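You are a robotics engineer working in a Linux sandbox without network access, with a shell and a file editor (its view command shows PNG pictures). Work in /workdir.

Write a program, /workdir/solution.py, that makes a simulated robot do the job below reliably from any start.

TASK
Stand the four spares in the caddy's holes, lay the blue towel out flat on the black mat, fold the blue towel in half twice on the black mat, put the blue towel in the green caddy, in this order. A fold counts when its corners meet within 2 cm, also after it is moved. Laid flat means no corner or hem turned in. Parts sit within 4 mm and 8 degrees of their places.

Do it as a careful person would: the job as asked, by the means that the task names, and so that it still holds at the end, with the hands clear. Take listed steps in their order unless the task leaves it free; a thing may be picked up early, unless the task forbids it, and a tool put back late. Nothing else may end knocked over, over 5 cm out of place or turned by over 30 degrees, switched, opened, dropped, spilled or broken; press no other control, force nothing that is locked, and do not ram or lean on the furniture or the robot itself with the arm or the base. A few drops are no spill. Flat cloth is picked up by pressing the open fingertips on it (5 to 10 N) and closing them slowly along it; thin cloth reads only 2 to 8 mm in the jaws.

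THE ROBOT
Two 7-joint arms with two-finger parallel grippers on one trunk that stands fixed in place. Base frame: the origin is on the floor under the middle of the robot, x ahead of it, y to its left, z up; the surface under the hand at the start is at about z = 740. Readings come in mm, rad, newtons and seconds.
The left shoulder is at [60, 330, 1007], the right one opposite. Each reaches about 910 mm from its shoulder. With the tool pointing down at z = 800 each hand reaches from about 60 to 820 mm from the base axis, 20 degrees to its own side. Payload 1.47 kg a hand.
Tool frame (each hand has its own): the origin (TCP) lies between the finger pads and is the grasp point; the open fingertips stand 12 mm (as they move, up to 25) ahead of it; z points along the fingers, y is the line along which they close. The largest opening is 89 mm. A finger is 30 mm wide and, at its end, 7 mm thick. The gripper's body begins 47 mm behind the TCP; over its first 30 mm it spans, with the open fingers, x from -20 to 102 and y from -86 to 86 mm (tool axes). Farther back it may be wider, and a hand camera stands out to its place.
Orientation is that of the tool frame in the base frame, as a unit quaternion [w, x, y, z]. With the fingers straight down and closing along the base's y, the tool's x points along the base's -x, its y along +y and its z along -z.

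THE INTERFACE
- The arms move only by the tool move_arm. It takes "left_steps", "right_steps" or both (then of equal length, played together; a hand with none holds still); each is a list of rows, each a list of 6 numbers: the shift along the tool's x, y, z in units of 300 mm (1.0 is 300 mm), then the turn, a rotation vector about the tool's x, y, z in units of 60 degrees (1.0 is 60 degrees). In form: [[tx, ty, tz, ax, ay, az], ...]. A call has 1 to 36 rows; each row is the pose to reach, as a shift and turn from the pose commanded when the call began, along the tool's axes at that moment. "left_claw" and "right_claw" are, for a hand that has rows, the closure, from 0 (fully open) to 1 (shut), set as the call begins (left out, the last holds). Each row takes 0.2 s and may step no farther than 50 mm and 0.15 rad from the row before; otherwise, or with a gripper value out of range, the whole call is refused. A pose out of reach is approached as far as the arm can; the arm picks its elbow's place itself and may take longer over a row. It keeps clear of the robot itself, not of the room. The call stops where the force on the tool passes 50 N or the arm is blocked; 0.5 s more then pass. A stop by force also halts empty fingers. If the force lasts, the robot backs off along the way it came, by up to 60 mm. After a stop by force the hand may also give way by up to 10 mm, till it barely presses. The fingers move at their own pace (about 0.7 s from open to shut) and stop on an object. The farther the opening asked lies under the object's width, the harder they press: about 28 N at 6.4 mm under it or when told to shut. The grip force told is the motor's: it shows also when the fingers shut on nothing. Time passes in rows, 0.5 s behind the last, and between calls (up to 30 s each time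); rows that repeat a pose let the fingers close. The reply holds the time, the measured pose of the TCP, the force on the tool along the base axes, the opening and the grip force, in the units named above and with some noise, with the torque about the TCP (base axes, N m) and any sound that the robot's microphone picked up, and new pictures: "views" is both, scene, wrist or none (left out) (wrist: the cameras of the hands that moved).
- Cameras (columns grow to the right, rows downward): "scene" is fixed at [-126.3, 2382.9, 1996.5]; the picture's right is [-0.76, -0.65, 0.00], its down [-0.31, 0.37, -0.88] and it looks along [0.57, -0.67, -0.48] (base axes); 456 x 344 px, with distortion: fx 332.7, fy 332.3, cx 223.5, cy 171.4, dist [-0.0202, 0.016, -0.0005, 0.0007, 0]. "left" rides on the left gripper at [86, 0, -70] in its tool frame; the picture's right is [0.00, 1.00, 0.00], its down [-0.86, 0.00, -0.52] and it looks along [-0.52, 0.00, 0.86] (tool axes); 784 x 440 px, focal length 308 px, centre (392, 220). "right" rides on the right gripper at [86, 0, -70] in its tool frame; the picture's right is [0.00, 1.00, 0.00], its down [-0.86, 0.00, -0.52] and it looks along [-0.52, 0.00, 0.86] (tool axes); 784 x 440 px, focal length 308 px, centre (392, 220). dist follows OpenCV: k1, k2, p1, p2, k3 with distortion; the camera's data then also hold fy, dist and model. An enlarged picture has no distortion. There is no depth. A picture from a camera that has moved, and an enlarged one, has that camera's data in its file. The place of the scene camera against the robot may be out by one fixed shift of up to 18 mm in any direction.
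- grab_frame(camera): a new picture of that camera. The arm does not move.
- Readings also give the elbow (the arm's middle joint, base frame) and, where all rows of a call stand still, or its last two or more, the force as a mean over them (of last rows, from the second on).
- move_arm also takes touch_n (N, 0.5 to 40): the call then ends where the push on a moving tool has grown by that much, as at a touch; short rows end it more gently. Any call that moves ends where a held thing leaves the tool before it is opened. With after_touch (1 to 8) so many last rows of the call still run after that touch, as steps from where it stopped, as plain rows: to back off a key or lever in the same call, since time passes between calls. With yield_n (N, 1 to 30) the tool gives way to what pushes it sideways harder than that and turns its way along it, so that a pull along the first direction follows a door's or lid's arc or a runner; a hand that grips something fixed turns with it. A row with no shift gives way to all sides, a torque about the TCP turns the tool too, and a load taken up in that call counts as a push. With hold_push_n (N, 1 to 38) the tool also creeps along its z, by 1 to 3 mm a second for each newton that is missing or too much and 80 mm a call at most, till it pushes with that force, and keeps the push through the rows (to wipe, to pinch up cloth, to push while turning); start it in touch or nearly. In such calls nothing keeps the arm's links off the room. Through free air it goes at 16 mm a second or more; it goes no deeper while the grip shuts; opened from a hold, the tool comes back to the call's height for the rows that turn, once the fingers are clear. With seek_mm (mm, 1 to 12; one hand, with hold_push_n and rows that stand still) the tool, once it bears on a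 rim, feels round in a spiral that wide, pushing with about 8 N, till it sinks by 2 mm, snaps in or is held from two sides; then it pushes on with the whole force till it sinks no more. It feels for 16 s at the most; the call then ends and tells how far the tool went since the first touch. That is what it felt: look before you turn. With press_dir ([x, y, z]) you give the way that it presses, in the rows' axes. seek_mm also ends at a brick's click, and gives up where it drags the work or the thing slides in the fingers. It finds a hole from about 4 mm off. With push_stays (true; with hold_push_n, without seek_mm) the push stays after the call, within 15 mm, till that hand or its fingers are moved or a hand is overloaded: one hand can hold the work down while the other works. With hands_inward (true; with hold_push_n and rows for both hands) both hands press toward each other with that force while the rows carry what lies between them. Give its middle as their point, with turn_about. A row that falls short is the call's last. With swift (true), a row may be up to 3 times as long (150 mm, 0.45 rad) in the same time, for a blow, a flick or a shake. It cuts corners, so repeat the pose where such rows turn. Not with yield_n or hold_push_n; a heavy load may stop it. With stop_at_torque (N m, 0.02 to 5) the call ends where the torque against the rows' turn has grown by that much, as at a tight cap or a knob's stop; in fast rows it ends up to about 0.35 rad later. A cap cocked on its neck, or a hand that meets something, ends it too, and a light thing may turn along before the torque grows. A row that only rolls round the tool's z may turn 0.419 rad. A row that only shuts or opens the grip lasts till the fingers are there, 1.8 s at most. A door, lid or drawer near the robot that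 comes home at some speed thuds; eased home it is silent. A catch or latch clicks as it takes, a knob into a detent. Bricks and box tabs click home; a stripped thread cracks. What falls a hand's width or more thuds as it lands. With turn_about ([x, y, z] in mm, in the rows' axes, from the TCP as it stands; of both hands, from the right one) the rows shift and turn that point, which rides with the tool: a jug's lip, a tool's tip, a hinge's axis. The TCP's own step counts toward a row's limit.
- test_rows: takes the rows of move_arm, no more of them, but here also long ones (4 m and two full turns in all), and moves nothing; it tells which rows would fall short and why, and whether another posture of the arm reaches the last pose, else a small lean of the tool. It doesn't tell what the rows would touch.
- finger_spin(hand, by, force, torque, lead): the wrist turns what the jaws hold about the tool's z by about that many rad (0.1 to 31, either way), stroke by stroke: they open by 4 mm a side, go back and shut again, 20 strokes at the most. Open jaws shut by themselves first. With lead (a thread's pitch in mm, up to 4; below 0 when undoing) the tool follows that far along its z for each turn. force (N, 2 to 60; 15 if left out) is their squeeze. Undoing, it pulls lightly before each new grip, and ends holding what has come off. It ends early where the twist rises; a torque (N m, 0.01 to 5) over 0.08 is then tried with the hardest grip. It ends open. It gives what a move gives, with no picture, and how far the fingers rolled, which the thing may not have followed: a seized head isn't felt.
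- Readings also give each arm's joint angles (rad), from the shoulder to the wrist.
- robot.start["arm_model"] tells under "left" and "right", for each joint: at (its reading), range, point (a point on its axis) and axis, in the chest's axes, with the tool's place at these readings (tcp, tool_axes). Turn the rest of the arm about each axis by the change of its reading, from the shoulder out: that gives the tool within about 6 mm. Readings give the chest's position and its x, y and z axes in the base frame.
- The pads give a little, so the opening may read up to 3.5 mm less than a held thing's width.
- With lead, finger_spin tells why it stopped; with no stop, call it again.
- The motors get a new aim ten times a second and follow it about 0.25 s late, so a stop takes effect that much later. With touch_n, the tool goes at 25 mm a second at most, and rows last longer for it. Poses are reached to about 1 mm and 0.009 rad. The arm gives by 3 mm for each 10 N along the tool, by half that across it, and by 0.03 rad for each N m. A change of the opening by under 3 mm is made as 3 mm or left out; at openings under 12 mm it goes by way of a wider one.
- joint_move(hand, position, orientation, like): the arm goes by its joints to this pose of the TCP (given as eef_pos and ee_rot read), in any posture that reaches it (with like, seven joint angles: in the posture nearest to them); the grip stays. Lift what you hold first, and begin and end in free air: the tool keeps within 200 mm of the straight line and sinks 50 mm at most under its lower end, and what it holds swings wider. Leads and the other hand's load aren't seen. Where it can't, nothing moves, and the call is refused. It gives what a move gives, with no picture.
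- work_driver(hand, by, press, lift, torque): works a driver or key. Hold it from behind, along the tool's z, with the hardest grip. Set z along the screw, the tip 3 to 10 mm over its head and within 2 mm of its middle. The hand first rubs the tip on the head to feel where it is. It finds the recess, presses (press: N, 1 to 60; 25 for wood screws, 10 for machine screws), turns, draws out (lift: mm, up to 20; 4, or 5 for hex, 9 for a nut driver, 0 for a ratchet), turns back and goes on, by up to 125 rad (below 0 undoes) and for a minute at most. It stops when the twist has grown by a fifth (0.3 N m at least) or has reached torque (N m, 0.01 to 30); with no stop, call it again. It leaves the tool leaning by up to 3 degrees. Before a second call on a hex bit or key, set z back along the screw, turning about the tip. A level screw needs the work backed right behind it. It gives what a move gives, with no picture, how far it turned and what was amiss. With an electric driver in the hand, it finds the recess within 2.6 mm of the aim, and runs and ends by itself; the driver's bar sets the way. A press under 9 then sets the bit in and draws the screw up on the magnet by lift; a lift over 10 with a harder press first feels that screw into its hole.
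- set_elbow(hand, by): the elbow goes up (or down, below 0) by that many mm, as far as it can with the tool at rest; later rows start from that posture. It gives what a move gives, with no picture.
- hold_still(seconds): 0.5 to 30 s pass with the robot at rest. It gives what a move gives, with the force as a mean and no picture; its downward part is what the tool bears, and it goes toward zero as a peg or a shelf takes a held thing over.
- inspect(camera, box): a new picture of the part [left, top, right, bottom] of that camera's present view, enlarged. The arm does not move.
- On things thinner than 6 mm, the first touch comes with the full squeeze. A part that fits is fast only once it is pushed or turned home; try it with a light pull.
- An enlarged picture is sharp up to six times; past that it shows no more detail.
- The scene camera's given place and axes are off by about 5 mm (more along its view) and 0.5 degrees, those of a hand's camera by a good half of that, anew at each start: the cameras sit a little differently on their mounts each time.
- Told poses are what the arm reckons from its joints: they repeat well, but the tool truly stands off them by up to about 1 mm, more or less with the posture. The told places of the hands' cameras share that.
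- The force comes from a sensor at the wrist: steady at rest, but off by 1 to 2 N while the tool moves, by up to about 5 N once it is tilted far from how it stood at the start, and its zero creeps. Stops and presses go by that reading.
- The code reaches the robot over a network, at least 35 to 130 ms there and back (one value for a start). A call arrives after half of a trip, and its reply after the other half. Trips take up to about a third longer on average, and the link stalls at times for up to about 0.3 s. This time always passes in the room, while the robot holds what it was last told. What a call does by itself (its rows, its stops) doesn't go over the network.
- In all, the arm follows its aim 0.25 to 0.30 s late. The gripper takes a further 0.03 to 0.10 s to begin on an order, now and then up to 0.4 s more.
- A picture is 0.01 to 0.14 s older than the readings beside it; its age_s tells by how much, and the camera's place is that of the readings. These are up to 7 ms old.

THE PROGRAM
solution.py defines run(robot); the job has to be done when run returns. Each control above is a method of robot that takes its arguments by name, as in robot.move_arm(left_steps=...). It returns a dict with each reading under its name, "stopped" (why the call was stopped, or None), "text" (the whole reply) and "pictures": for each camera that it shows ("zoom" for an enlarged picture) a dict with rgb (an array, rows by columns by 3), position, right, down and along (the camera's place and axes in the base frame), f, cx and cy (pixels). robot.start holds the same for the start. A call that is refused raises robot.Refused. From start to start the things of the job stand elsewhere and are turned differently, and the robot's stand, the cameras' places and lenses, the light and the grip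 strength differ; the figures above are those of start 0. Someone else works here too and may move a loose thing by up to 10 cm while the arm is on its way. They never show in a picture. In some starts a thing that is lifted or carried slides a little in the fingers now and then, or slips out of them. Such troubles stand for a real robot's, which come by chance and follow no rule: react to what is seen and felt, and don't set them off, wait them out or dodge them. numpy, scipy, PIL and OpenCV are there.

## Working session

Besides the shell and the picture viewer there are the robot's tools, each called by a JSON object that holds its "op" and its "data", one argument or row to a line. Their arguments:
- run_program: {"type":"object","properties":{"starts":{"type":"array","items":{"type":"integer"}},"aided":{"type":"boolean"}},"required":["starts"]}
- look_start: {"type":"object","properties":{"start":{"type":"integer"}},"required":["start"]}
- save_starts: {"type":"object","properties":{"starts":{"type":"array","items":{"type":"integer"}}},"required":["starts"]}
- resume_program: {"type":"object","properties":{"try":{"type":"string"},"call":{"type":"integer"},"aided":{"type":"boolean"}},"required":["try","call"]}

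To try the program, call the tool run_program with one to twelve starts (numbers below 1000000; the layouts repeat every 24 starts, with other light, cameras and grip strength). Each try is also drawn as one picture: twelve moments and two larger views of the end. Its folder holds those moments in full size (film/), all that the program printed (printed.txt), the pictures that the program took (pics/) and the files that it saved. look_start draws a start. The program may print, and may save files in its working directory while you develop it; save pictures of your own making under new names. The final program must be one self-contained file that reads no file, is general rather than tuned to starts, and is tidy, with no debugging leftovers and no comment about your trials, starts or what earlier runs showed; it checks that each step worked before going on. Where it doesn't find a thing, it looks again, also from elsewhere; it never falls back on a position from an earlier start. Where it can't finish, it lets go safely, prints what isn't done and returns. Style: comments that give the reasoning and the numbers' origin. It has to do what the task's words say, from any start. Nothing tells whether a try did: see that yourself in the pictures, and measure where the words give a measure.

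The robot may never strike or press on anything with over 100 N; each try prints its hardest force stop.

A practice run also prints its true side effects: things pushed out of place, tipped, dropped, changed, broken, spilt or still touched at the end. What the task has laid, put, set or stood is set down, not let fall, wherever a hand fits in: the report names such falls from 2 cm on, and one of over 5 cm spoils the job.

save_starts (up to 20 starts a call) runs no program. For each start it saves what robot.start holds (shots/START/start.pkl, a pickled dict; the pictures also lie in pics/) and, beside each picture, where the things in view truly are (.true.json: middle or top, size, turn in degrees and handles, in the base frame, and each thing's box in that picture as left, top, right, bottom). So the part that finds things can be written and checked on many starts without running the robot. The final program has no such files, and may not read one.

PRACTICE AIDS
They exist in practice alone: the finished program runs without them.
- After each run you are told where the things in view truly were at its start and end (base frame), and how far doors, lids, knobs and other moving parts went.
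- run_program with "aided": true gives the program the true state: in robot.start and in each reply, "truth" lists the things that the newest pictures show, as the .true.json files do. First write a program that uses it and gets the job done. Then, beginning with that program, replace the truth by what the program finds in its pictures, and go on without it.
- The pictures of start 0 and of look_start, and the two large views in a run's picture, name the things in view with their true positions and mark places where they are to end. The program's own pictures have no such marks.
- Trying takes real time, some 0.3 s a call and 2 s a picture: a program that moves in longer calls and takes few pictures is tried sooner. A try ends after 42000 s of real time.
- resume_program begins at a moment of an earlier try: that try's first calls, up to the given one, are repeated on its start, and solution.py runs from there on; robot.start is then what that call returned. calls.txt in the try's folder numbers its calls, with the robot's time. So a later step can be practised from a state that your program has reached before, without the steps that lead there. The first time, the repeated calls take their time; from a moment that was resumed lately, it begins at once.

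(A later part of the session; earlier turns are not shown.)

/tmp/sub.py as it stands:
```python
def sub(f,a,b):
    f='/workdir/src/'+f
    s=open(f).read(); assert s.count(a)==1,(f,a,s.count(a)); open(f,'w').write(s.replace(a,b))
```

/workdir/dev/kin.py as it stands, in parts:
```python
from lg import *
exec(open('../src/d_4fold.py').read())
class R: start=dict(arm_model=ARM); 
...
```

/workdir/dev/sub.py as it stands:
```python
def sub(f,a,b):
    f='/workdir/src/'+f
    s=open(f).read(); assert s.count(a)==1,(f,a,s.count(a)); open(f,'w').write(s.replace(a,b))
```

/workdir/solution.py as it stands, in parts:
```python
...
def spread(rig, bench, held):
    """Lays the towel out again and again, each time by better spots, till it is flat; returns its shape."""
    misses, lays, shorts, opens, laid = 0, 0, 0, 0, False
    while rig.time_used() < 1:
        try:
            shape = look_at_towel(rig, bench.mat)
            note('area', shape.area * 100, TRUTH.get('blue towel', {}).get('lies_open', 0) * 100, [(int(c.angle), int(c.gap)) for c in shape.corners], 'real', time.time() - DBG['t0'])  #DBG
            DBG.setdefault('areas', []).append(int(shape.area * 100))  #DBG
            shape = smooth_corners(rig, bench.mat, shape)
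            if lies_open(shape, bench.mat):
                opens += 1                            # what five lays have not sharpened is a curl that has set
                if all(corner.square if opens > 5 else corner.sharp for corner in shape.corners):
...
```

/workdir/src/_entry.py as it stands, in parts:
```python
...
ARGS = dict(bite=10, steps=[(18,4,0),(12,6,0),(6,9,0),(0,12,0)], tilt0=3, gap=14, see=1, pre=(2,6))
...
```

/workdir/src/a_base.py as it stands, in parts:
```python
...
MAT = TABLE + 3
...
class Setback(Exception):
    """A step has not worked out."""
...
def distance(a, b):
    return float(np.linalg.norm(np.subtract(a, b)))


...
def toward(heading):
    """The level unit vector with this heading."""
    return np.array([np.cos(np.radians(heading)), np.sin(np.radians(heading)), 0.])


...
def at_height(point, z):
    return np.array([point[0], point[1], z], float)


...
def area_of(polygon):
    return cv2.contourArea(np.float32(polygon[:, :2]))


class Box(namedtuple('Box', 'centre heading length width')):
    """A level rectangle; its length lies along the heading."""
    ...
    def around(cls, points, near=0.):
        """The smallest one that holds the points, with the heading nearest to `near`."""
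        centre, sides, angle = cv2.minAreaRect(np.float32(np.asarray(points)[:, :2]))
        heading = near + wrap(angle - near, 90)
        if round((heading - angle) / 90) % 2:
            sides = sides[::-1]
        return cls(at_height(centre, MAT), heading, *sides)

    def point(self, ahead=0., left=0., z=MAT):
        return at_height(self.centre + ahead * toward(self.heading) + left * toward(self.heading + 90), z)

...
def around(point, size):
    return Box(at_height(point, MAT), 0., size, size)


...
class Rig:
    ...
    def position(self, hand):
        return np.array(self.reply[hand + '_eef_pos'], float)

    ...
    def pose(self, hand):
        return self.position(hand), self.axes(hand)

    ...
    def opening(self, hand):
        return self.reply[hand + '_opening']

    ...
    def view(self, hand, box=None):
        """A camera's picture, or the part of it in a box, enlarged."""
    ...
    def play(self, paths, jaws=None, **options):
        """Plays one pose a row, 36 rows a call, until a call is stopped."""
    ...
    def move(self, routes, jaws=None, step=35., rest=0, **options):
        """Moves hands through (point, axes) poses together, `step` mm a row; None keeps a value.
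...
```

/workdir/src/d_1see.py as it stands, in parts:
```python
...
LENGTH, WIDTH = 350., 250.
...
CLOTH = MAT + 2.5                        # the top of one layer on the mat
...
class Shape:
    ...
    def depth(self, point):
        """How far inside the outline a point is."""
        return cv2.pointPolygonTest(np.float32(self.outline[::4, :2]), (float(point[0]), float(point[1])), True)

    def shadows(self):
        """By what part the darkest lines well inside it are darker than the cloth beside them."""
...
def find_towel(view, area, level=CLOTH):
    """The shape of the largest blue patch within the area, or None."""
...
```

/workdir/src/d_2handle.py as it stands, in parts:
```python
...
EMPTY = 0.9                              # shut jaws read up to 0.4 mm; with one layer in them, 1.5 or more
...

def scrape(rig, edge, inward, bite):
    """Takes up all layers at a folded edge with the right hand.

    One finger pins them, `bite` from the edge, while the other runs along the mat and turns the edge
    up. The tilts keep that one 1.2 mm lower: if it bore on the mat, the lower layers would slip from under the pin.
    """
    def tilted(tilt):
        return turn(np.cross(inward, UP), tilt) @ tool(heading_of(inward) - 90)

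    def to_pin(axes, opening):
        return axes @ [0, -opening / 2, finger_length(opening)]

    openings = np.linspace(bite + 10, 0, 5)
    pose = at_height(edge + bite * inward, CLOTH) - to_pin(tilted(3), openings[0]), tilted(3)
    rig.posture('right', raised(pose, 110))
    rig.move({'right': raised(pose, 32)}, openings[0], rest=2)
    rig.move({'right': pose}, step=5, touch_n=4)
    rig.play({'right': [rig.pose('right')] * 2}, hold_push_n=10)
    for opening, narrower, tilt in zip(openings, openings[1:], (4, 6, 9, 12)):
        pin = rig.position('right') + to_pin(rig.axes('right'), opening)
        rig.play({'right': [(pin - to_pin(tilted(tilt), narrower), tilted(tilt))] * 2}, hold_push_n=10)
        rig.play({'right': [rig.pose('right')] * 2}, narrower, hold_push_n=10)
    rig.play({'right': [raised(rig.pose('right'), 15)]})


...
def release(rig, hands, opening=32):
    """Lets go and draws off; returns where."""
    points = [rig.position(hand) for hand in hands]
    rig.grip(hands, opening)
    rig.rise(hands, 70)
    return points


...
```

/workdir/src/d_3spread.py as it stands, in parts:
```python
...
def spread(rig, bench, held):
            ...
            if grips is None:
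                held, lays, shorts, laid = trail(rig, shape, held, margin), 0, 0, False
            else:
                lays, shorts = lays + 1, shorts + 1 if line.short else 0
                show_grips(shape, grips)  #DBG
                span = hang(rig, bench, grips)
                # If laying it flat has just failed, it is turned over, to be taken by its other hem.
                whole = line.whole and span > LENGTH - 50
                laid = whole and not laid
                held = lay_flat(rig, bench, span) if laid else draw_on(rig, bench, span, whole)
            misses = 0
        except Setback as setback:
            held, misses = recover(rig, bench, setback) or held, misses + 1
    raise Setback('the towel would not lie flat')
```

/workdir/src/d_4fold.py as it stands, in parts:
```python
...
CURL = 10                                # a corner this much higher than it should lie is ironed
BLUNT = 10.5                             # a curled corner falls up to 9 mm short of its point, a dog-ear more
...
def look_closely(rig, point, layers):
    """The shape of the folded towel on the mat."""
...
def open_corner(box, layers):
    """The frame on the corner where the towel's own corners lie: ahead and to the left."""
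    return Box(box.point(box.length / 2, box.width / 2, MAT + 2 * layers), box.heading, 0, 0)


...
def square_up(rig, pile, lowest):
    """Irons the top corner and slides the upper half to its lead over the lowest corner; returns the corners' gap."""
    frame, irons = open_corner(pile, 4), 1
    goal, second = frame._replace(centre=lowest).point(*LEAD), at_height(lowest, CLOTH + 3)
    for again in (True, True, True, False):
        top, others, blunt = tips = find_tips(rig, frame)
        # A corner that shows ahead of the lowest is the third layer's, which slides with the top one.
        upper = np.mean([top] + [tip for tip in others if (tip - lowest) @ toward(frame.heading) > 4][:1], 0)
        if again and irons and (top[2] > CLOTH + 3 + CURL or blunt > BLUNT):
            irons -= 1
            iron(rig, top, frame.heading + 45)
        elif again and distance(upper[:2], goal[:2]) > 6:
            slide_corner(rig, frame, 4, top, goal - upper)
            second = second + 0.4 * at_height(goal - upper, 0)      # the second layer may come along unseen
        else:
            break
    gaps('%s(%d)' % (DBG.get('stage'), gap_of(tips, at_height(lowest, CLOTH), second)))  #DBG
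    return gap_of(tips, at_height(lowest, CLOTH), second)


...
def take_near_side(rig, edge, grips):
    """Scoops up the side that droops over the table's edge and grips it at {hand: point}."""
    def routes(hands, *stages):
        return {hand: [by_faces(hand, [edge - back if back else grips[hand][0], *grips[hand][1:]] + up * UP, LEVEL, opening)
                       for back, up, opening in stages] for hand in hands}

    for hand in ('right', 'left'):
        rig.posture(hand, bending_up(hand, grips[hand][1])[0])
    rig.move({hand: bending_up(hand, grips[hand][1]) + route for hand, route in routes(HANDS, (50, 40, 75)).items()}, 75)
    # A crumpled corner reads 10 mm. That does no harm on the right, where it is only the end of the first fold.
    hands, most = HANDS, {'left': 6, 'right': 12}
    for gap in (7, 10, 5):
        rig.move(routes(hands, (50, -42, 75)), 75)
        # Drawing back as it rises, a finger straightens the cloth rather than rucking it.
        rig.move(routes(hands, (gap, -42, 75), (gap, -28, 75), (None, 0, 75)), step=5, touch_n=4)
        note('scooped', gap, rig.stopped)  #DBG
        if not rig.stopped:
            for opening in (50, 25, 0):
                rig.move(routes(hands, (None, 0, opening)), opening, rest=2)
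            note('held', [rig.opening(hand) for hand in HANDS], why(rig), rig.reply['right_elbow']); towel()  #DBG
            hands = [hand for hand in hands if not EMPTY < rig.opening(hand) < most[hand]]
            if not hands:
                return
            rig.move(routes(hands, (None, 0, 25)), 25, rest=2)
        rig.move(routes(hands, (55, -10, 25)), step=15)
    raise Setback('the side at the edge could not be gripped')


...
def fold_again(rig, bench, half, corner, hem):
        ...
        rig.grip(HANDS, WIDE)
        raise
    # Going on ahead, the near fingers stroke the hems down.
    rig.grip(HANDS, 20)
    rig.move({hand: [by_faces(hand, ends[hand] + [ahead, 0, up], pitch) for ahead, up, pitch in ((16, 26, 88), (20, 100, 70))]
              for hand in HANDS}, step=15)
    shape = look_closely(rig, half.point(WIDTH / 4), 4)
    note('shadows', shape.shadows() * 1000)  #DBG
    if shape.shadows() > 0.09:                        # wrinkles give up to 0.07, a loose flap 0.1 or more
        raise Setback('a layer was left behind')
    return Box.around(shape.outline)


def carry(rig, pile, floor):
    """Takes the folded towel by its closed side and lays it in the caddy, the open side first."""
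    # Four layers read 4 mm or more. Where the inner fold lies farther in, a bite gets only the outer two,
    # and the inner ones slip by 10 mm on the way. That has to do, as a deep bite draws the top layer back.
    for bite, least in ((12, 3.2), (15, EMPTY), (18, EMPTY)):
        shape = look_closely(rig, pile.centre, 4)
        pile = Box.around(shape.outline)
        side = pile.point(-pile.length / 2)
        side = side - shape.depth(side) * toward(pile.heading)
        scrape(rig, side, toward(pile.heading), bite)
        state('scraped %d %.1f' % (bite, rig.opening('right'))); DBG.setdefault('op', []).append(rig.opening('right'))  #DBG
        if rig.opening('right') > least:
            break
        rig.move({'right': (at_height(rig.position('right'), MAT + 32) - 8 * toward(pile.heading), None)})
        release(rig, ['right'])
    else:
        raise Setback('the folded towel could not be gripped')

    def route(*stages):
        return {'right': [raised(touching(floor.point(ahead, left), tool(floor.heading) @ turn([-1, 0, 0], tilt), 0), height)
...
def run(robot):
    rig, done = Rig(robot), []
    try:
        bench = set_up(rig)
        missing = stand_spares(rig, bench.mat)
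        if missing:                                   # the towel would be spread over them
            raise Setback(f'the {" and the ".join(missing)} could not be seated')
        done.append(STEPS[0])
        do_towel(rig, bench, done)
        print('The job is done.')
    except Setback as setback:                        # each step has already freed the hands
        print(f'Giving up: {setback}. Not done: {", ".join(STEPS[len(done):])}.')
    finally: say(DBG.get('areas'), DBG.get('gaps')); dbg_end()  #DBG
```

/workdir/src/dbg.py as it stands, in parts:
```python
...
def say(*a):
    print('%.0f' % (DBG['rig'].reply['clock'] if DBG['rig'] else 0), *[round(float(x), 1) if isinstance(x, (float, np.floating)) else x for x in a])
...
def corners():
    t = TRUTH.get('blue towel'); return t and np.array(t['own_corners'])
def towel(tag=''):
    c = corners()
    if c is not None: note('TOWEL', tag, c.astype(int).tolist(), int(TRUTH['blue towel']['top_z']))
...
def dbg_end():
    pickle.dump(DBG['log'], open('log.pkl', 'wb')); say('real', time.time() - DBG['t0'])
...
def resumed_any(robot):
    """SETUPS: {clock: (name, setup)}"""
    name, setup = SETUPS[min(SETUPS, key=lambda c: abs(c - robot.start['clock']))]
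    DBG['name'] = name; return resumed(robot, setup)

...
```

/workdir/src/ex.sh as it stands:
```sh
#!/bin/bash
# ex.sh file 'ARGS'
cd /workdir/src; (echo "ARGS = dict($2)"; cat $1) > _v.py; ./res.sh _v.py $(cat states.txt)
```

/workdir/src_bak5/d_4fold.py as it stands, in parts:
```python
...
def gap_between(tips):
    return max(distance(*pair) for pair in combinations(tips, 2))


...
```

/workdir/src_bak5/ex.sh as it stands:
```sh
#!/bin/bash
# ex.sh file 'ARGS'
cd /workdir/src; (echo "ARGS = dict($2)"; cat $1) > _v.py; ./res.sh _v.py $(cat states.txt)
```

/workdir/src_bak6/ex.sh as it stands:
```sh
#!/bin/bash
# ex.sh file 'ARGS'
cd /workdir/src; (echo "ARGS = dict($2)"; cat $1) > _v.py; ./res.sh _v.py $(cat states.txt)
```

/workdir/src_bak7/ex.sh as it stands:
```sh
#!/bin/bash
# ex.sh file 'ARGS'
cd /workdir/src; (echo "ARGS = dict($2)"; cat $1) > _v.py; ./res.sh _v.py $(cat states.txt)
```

View /tmp/a.png

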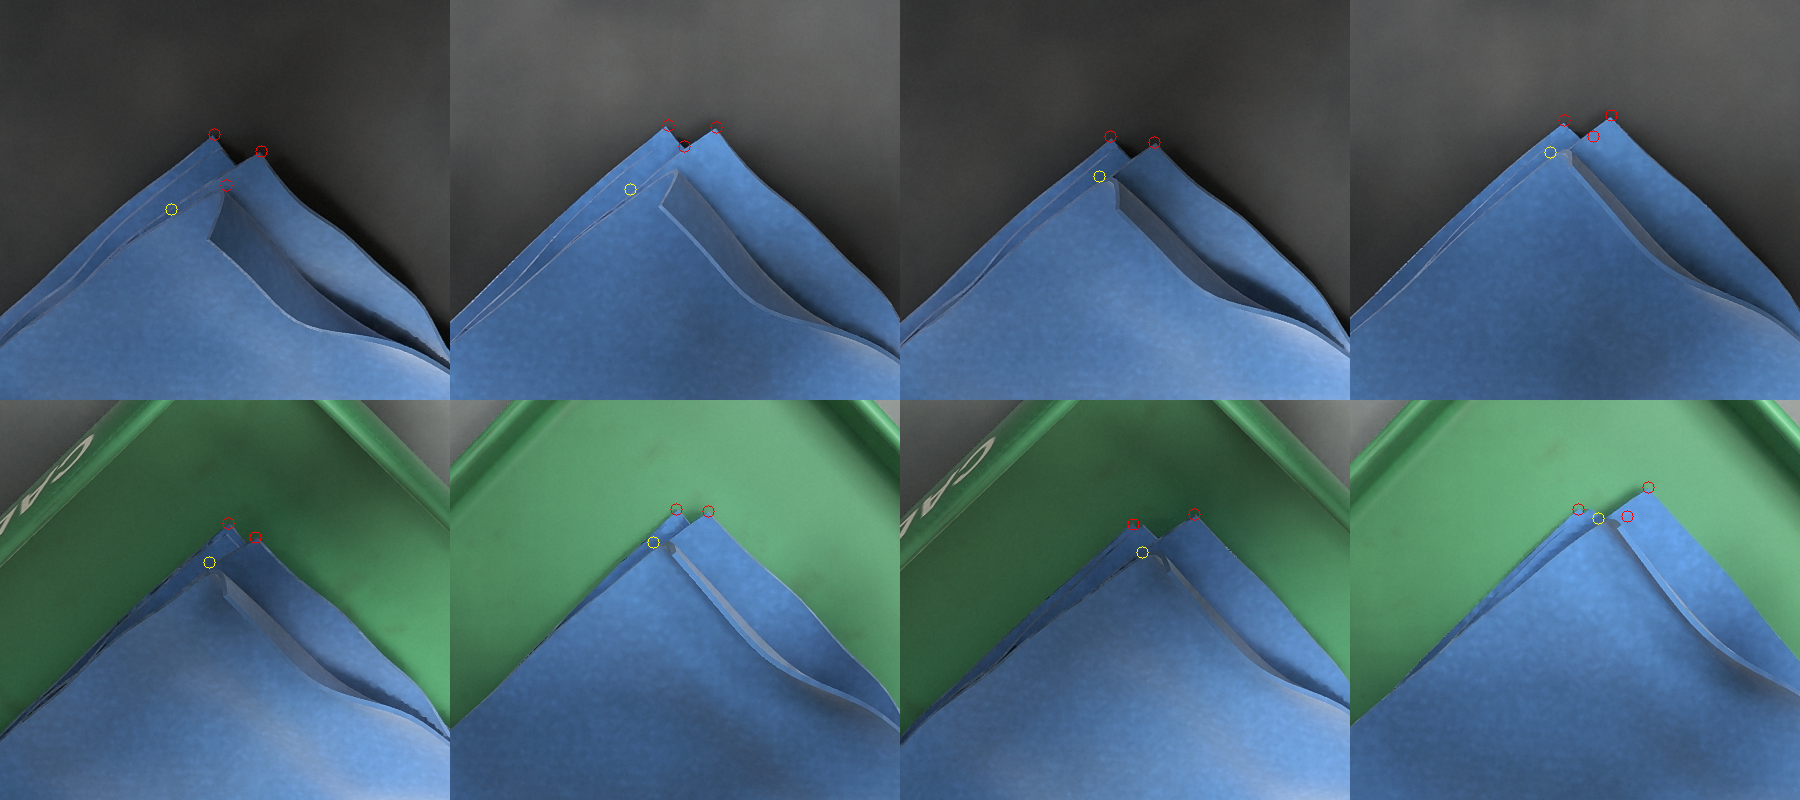

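```bash
cd /workdir/src && grep -n "class Setback" -A3 a_base.py && python3 - <<'E'
exec(open('/workdir/dev/sub.py').read())
sub('d_2handle.py','''def scrape(rig, edge, inward, bite):
    """Takes up all layers at a folded edge with the right hand.

    One finger pins them, `bite` from the edge, while the other runs along the mat and turns the edge
    up. The tilts keep that one 1.2 mm lower: if it bore on the mat, the lower layers would slip from under the pin.
''','''def scrape(rig, edge, inward, bite, roll):
    """Takes up all layers at a folded edge with the right hand.

    One finger lands `bite` from the edge and draws the top layer in by `roll`, which lifts the edge off
    the mat. It then pins the layers, while the other runs along the mat and turns the edge up. The tilts
    keep that one 1.2 mm lower: if it bore on the mat, the lower layers would slip from under the pin.
''')
sub('d_2handle.py',"np.linspace(bite + 10, 0, 5)","np.linspace(bite + roll + 8, 0, 5)")
sub('d_2handle.py','''    rig.move({'right': pose}, step=5, touch_n=4)
    rig.play({'right': [rig.pose('right')] * 2}, hold_push_n=10)
''','''    rig.move({'right': pose}, step=5, touch_n=2)
    rig.play({'right': [rig.pose('right')] * 2}, hold_push_n=2)       # under the full push the finger would only bend
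    rig.move({'right': (rig.position('right') + roll * inward, None)}, step=2, hold_push_n=2)
    rig.play({'right': [rig.pose('right')] * 2}, hold_push_n=10)
''')
sub('d_2handle.py','''towel()  #DBG
            return shape
    raise Setback('the towel is not to be seen')''','''towel()  #DBG
            return shape
    raise Lost('the towel is not to be seen on the table')''')
sub('d_4fold.py','''    # and the inner ones slip by 10 mm on the way. That has to do, as a deep bite draws the top layer back.
    for bite, least in ((12, 3.2), (15, EMPTY), (18, EMPTY)):''','''    # and the inner ones slip by 10 mm on the way. A deep bite comes last, as it draws the top layer back.
    for bite, roll, least in ((10, 6, 3.2), (13, 4, 3.2), (12, 9, EMPTY), (8, 6, EMPTY), (19, 4, EMPTY)):''')
sub('d_4fold.py',"scrape(rig, side, toward(pile.heading), bite)","scrape(rig, side, toward(pile.heading), bite, roll)")
sub('d_4fold.py','''    if shape.shadows() > 0.09:                        # wrinkles give up to 0.07, a loose flap 0.1 or more
        raise Setback('a layer was left behind')
    return Box.around(shape.outline)
''','''    pile = Box.around(shape.outline)
    # A loose flap casts a shadow, where wrinkles give up to 0.07, or it sticks out: a neat pile fills 0.9 of its rectangle.
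    if shape.shadows() > 0.09 or area_of(shape.outline) < 0.87 * pile.length * pile.width:
        raise Setback('a layer was left behind')
    return pile
''')
sub('d_4fold.py',"frame, irons = open_corner(pile, 4), 1","frame, ironed = open_corner(pile, 4), []")
sub('d_4fold.py',"""    for again in (True, True, True, False):
        top, others, blunt = tips""","""    for look in range(5):
        again = look < 3 + (len(ironed) == 2)
        top, others, blunt = tips""")
sub('d_4fold.py','''        if again and irons and (top[2] > CLOTH + 3 + CURL or blunt > BLUNT):
            irons -= 1
''','''        # A curl hides where its corner is. If that shows up elsewhere after a stroke, the stroke was badly aimed.
        curled = distance(top[:2], ironed[0][:2]) > 6 if ironed else top[2] > CLOTH + 3 + CURL or blunt > BLUNT
        if again and curled and len(ironed) < 2:
            ironed.append(top)
''')
sub('d_3spread.py','''                laid = whole and not laid
''','''                # So it is while still bunched: a bunch let go past the table's edge would pull the rest after it.
                laid = whole and not laid and shape.area > 0.65
''')
E
sed -n '/^def square_up/,/^def tidy_up/p' d_4fold.py; sed -n '/span = hang/,/misses = 0/p' d_3spread.py
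```

```text
42:class Setback(Exception):
43-    """A step has not worked out."""
44-
45-
def square_up(rig, pile, lowest):
    """Irons the top corner and slides the upper half to its lead over the lowest corner; returns the corners' gap."""
    frame, ironed = open_corner(pile, 4), []
    goal, second = frame._replace(centre=lowest).point(*LEAD), at_height(lowest, CLOTH + 3)
    for look in range(5):
        again = look < 3 + (len(ironed) == 2)
        top, others, blunt = tips = find_tips(rig, frame)
        # A corner that shows ahead of the lowest is the third layer's, which slides with the top one.
        upper = np.mean([top] + [tip for tip in others if (tip - lowest) @ toward(frame.heading) > 4][:1], 0)
        # A curl hides where its corner is. If that shows up elsewhere after a stroke, the stroke was badly aimed.
        curled = distance(top[:2], ironed[0][:2]) > 6 if ironed else top[2] > CLOTH + 3 + CURL or blunt > BLUNT
        if again and curled and len(ironed) < 2:
            ironed.append(top)
            iron(rig, top, frame.heading + 45)
        elif again and distance(upper[:2], goal[:2]) > 6:
            slide_corner(rig, frame, 4, top, goal - upper)
            second = second + 0.4 * at_height(goal - upper, 0)      # the second layer may come along unseen
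        else:
            break
    gaps('%s(%d)' % (DBG.get('stage'), gap_of(tips, at_height(lowest, CLOTH), second)))  #DBG
    return gap_of(tips, at_height(lowest, CLOTH), second)


def tidy_up(rig, pile):
                span = hang(rig, bench, grips)
                # If laying it flat has just failed, it is turned over, to be taken by its other hem.
                whole = line.whole and span > LENGTH - 50
                # So it is while still bunched: a bunch let go past the table's edge would pull the rest after it.
                laid = whole and not laid and shape.area > 0.65
                held = lay_flat(rig, bench, span) if laid else draw_on(rig, bench, span, whole)
            misses = 0
```

```bash
cd /workdir/src && python3 - <<'E'
exec(open('/workdir/dev/sub.py').read())
sub('a_base.py','''    """A step has not worked out."""
''','''    """A step has not worked out."""


class Lost(Exception):
    """A thing is gone, so that trying again is of no use."""
''')
sub('d_4fold.py',"frame, ironed = open_corner(pile, 4), []","frame, irons, aim = open_corner(pile, 4), 2, None")
sub('d_4fold.py',"""    for look in range(5):
        again = look < 3 + (len(ironed) == 2)
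""","""    for again in (True, True, True, True, False):
""")
sub('d_4fold.py','''        curled = distance(top[:2], ironed[0][:2]) > 6 if ironed else top[2] > CLOTH + 3 + CURL or blunt > BLUNT
        if again and curled and len(ironed) < 2:
            ironed.append(top)
''','''        missed, aim = aim is not None and distance(top[:2], aim[:2]) > 6, None
        if again and irons and (top[2] > CLOTH + 3 + CURL or blunt > BLUNT or missed):
            irons, aim = irons - 1, top
''')
sub('d_4fold.py',"    except Setback as setback:                        # each step","    except (Setback, Lost) as setback:                # each step")
sub('d_3spread.py','''                # If laying it flat has just failed, it is turned over, to be taken by its other hem.
                whole = line.whole and span > LENGTH - 50
                # So it is while still bunched: a bunch let go past the table's edge would pull the rest after it.
''','''                whole = line.whole and span > LENGTH - 50
                # If laying it flat has just failed, it is turned over, to be taken by its other hem. Likewise if
                # a third of it is still bunched up: let go past the table's edge, a bunch may pull the rest after it.
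''')
E
cat > x16.py <<'E'
def run(robot):
    rig, bench = resumed_any(robot)
    try:
        shape = find_towel(rig.view('right'), around((645, -80), 420), MAT + 10); o = np.argsort(corners()[:, 2])
        for V in ARGS['V']:
            pile = Box.around(shape.outline); side = pile.point(-pile.length / 2); side = side - shape.depth(side) * toward(pile.heading)
            scrape(rig, side, toward(pile.heading), *V); op = rig.opening('right')
            say(V, side, 'OPEN', op, 'gap before', gap_between(corners()), (corners()[o] - corners()[o[0]]).round().tolist())
            if V is not ARGS['V'][-1]:
                rig.move({'right': (at_height(rig.position('right'), MAT + 32) - 8 * toward(pile.heading), None)})
                release(rig, ['right'])
                shape = look_closely(rig, pile.centre, 4)
    except Setback as e: say('SETBACK', e)
    finally: dbg_end()
E
./ex.sh x16.py "V=[(7,6),(13,4),(12,9)]"
```

```text
(no output)
```

{"op": "resume_program", "data": {
  "try": "141_start1013",
  "call": 273,
  "aided": true
}}

```text
start 1013: the program ran to its end; ended at 529 s after 60 calls; force stops 0; side effects: shop towel is still touched; picture: runs/147_start1013/film.png
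truly, at the start (base frame, mm): grease pot middle [641.0, -32.0, 770.0], turned -106.0 degrees; oil phial middle [735.0, -223.0, 785.0], turned -78.0 degrees; plug carton middle [659.0, -211.0, 780.0], turned -124.0 degrees; tube spanner middle [610.0, -180.0, 778.0], turned -96.0 degrees; blue towel middle [727.0, 218.0, 759.0], its own corners [[699.0, 221.0, 741.0], [672.0, 152.0, 765.0], [665.0, 182.0, 772.0], [830.0, 277.0, 741.0]], 23% lying open; black mat top [690.0, -85.0, 743.0], turned -90.0 degrees; green caddy top [648.0, -405.0, 744.0], turned -90.0 degrees; green caddy middle [675.0, -405.0, 757.0], turned -90.0 degrees
truly, at the end (base frame, mm): grease pot middle [795.0, -340.0, 771.0], turned -117.0 degrees; oil phial middle [795.0, -390.0, 786.0], turned -79.0 degrees; plug carton middle [794.0, -434.0, 781.0], turned -90.0 degrees; tube spanner middle [795.0, -474.0, 779.0], turned -117.0 degrees; blue towel middle [636.0, -75.0, 749.0], its own corners [[701.0, 2.0, 746.0], [700.0, 1.0, 753.0], [701.0, 4.0, 755.0], [699.0, 7.0, 744.0]], 23% lying open; black mat top [690.0, -85.0, 743.0], turned -90.0 degrees; green caddy top [648.0, -405.0, 744.0], turned -90.0 degrees; green caddy middle [675.0, -405.0, 757.0], turned -90.0 degrees
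471 (7, 6) [577.7 -73.4 743. ] OPEN 3.2 gap before 10.8 [[0.0, 0.0, 0.0], [1.0, -4.0, 2.0], [0.0, -6.0, 9.0], [-1.0, -3.0, 10.0]]
503 (13, 4) [569.9 -72.9 743. ] OPEN 4.8 gap before 11.4 [[0.0, 0.0, 0.0], [1.0, -5.0, 2.0], [0.0, -7.0, 9.0], [0.0, -3.0, 11.0]]
529 (12, 9) [564.  -73.3 743. ] OPEN 4.3 gap before 11.4 [[0.0, 0.0, 0.0], [2.0, -5.0, 2.0], [1.0, -6.0, 9.0], [1.0, -3.0, 11.0]]
529 real 308.3
```

```bash
cd /workdir/src && ./ex.sh x12.py ""
```

```text
(no output)
```

{"op": "resume_program", "data": {
  "try": "141_start1013",
  "call": 273,
  "aided": true
}}

```text
start 1013: the program ran to its end; ended at 494 s after 29 calls; force stops 0; side effects: none; picture: runs/148_start1013/film.png
truly, at the start (base frame, mm): grease pot middle [641.0, -32.0, 770.0], turned -106.0 degrees; oil phial middle [735.0, -223.0, 785.0], turned -78.0 degrees; plug carton middle [659.0, -211.0, 780.0], turned -124.0 degrees; tube spanner middle [610.0, -180.0, 778.0], turned -96.0 degrees; blue towel middle [727.0, 218.0, 759.0], its own corners [[699.0, 221.0, 741.0], [672.0, 152.0, 765.0], [665.0, 182.0, 772.0], [830.0, 277.0, 741.0]], 23% lying open; black mat top [690.0, -85.0, 743.0], turned -90.0 degrees; green caddy top [648.0, -405.0, 744.0], turned -90.0 degrees; green caddy middle [675.0, -405.0, 757.0], turned -90.0 degrees
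truly, at the end (base frame, mm): grease pot middle [795.0, -340.0, 771.0], turned -117.0 degrees; oil phial middle [795.0, -390.0, 786.0], turned -79.0 degrees; plug carton middle [794.0, -434.0, 781.0], turned -90.0 degrees; tube spanner middle [795.0, -474.0, 779.0], turned -117.0 degrees; blue towel middle [653.0, -409.0, 748.0], its own corners [[573.0, -348.0, 747.0], [574.0, -344.0, 753.0], [571.0, -345.0, 754.0], [571.0, -348.0, 745.0]], 26% lying open; black mat top [690.0, -85.0, 743.0], turned -90.0 degrees; green caddy top [648.0, -405.0, 744.0], turned -90.0 degrees; green caddy middle [675.0, -405.0, 757.0], turned -90.0 degrees
494 real 223.8
```

```bash
cd /workdir && grep -v SETUP runs/148*/notes.txt | cut -c1-200
```

```text
450 #5 TOWEL  [[711, 4, 747], [710, 2, 754], [708, 6, 754], [710, 9, 744]] 766
450 #5 box Box(centre=array([640.7, -75.8, 743. ]), heading=-2.5039520263671875, length=128.732421875, width=184.0480194091797)
450 #5 GAP fold2 12.2 7.0 [[1, -1, -2], [0, -3, 4], [-1, 0, 4], [0, 3, -5]]
474 #20 ST scraped 10 4.8 N [0, -4, -2] F [1, -5, 3] [[710, 2, 753], [710, 6, 755], [711, 4, 747], [710, 9, 744]]
479 #21 ST turned N [3, -3, -3] F [4, -1, 2] [[555, 8, 752], [552, 11, 755], [554, 8, 746], [550, 9, 744]]
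485 #22 ST on rim N [4, 0, -2] F [4, 2, 2] [[563, -225, 752], [559, -225, 754], [563, -226, 746], [559, -228, 744]]
488 #23 ST laid N [3, 0, -2] F [3, 0, 2] [[574, -344, 753], [571, -344, 755], [574, -348, 747], [571, -348, 745]]
494 #28 TOWEL  [[573, -348, 747], [574, -344, 753], [571, -345, 754], [571, -348, 745]] 764
494 #28 GAP in 9.5 5.0 [[0, -1, -2], [1, 2, 3], [-1, 1, 4], [-1, -1, -4]]
```

```bash
cd /workdir/src && ./final.sh && cp ../solution.py /tmp/sol_final.py && cp -r /workdir/src /workdir/src_bak8 && diff /tmp/sol_v141.py /tmp/sol_final.py; sed -i 's/while rig.time_used() < 1:/while rig.time_used() < 0.42:/' ../solution.py && diff /tmp/sol_final.py ../solution.py; python3 -m py_compile ../solution.py
```

```text
unused [] ['__init__', '__init__', '__init__', '__init__']
2115 lines; long: []
45a46,49
> class Lost(Exception):
>     """A thing is gone, so that trying again is of no use."""
> 
> 
1354c1358
< def scrape(rig, edge, inward, bite):
---
> def scrape(rig, edge, inward, bite, roll):
1357,1358c1361,1363
<     One finger pins them, `bite` from the edge, while the other runs along the mat and turns the edge
<     up. The tilts keep that one 1.2 mm lower: if it bore on the mat, the lower layers would slip from under the pin.
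---
>     One finger lands `bite` from the edge and draws the top layer in by `roll`, which lifts the edge off
>     the mat. It then pins the layers, while the other runs along the mat and turns the edge up. The tilts
>     keep that one 1.2 mm lower: if it bore on the mat, the lower layers would slip from under the pin.
1366c1371
<     openings = np.linspace(bite + 10, 0, 5)
---
>     openings = np.linspace(bite + roll + 8, 0, 5)
1370c1375,1377
<     rig.move({'right': pose}, step=5, touch_n=4)
---
>     rig.move({'right': pose}, step=5, touch_n=2)
>     rig.play({'right': [rig.pose('right')] * 2}, hold_push_n=2)       # under the full push the finger would only bend
>     rig.move({'right': (rig.position('right') + roll * inward, None)}, step=2, hold_push_n=2)
1492c1499
<     raise Setback('the towel is not to be seen')
---
>     raise Lost('the towel is not to be seen on the table')
1719d1725
<                 # If laying it flat has just failed, it is turned over, to be taken by its other hem.
1721c1727,1729
<                 laid = whole and not laid
---
>                 # If laying it flat has just failed, it is turned over, to be taken by its other hem. Likewise if
>                 # a third of it is still bunched up: let go past the table's edge, a bunch may pull the rest after it.
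>                 laid = whole and not laid and shape.area > 0.65
1871c1879
<     frame, irons = open_corner(pile, 4), 1
---
>     frame, irons, aim = open_corner(pile, 4), 2, None
1873c1881
<     for again in (True, True, True, False):
---
>     for again in (True, True, True, True, False):
1877,1878c1885,1888
<         if again and irons and (top[2] > CLOTH + 3 + CURL or blunt > BLUNT):
<             irons -= 1
---
>         # A curl hides where its corner is. If that shows up elsewhere after a stroke, the stroke was badly aimed.
>         missed, aim = aim is not None and distance(top[:2], aim[:2]) > 6, None
>         if again and irons and (top[2] > CLOTH + 3 + CURL or blunt > BLUNT or missed):
>             irons, aim = irons - 1, top
1982c1992,1994
<     if shape.shadows() > 0.09:                        # wrinkles give up to 0.07, a loose flap 0.1 or more
---
>     pile = Box.around(shape.outline)
>     # A loose flap casts a shadow, where wrinkles give up to 0.07, or it sticks out: a neat pile fills 0.9 of its rectangle.
>     if shape.shadows() > 0.09 or area_of(shape.outline) < 0.87 * pile.length * pile.width:
1984c1996
<     return Box.around(shape.outline)
---
>     return pile
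1990,1991c2002,2003
<     # and the inner ones slip by 10 mm on the way. That has to do, as a deep bite draws the top layer back.
<     for bite, least in ((12, 3.2), (15, EMPTY), (18, EMPTY)):
---
>     # and the inner ones slip by 10 mm on the way. A deep bite comes last, as it draws the top layer back.
>     for bite, roll, least in ((10, 6, 3.2), (13, 4, 3.2), (12, 9, EMPTY), (8, 6, EMPTY), (19, 4, EMPTY)):
1996c2008
<         scrape(rig, side, toward(pile.heading), bite)
---
>         scrape(rig, side, toward(pile.heading), bite, roll)
2101c2113
<     except Setback as setback:                        # each step has already freed the hands
---
>     except (Setback, Lost) as setback:                # each step has already freed the hands
1709c1709
<     while rig.time_used() < 1:
---
>     while rig.time_used() < 0.42:
2074c2074
<     while rig.time_used() < 1:
---
>     while rig.time_used() < 0.42:
```

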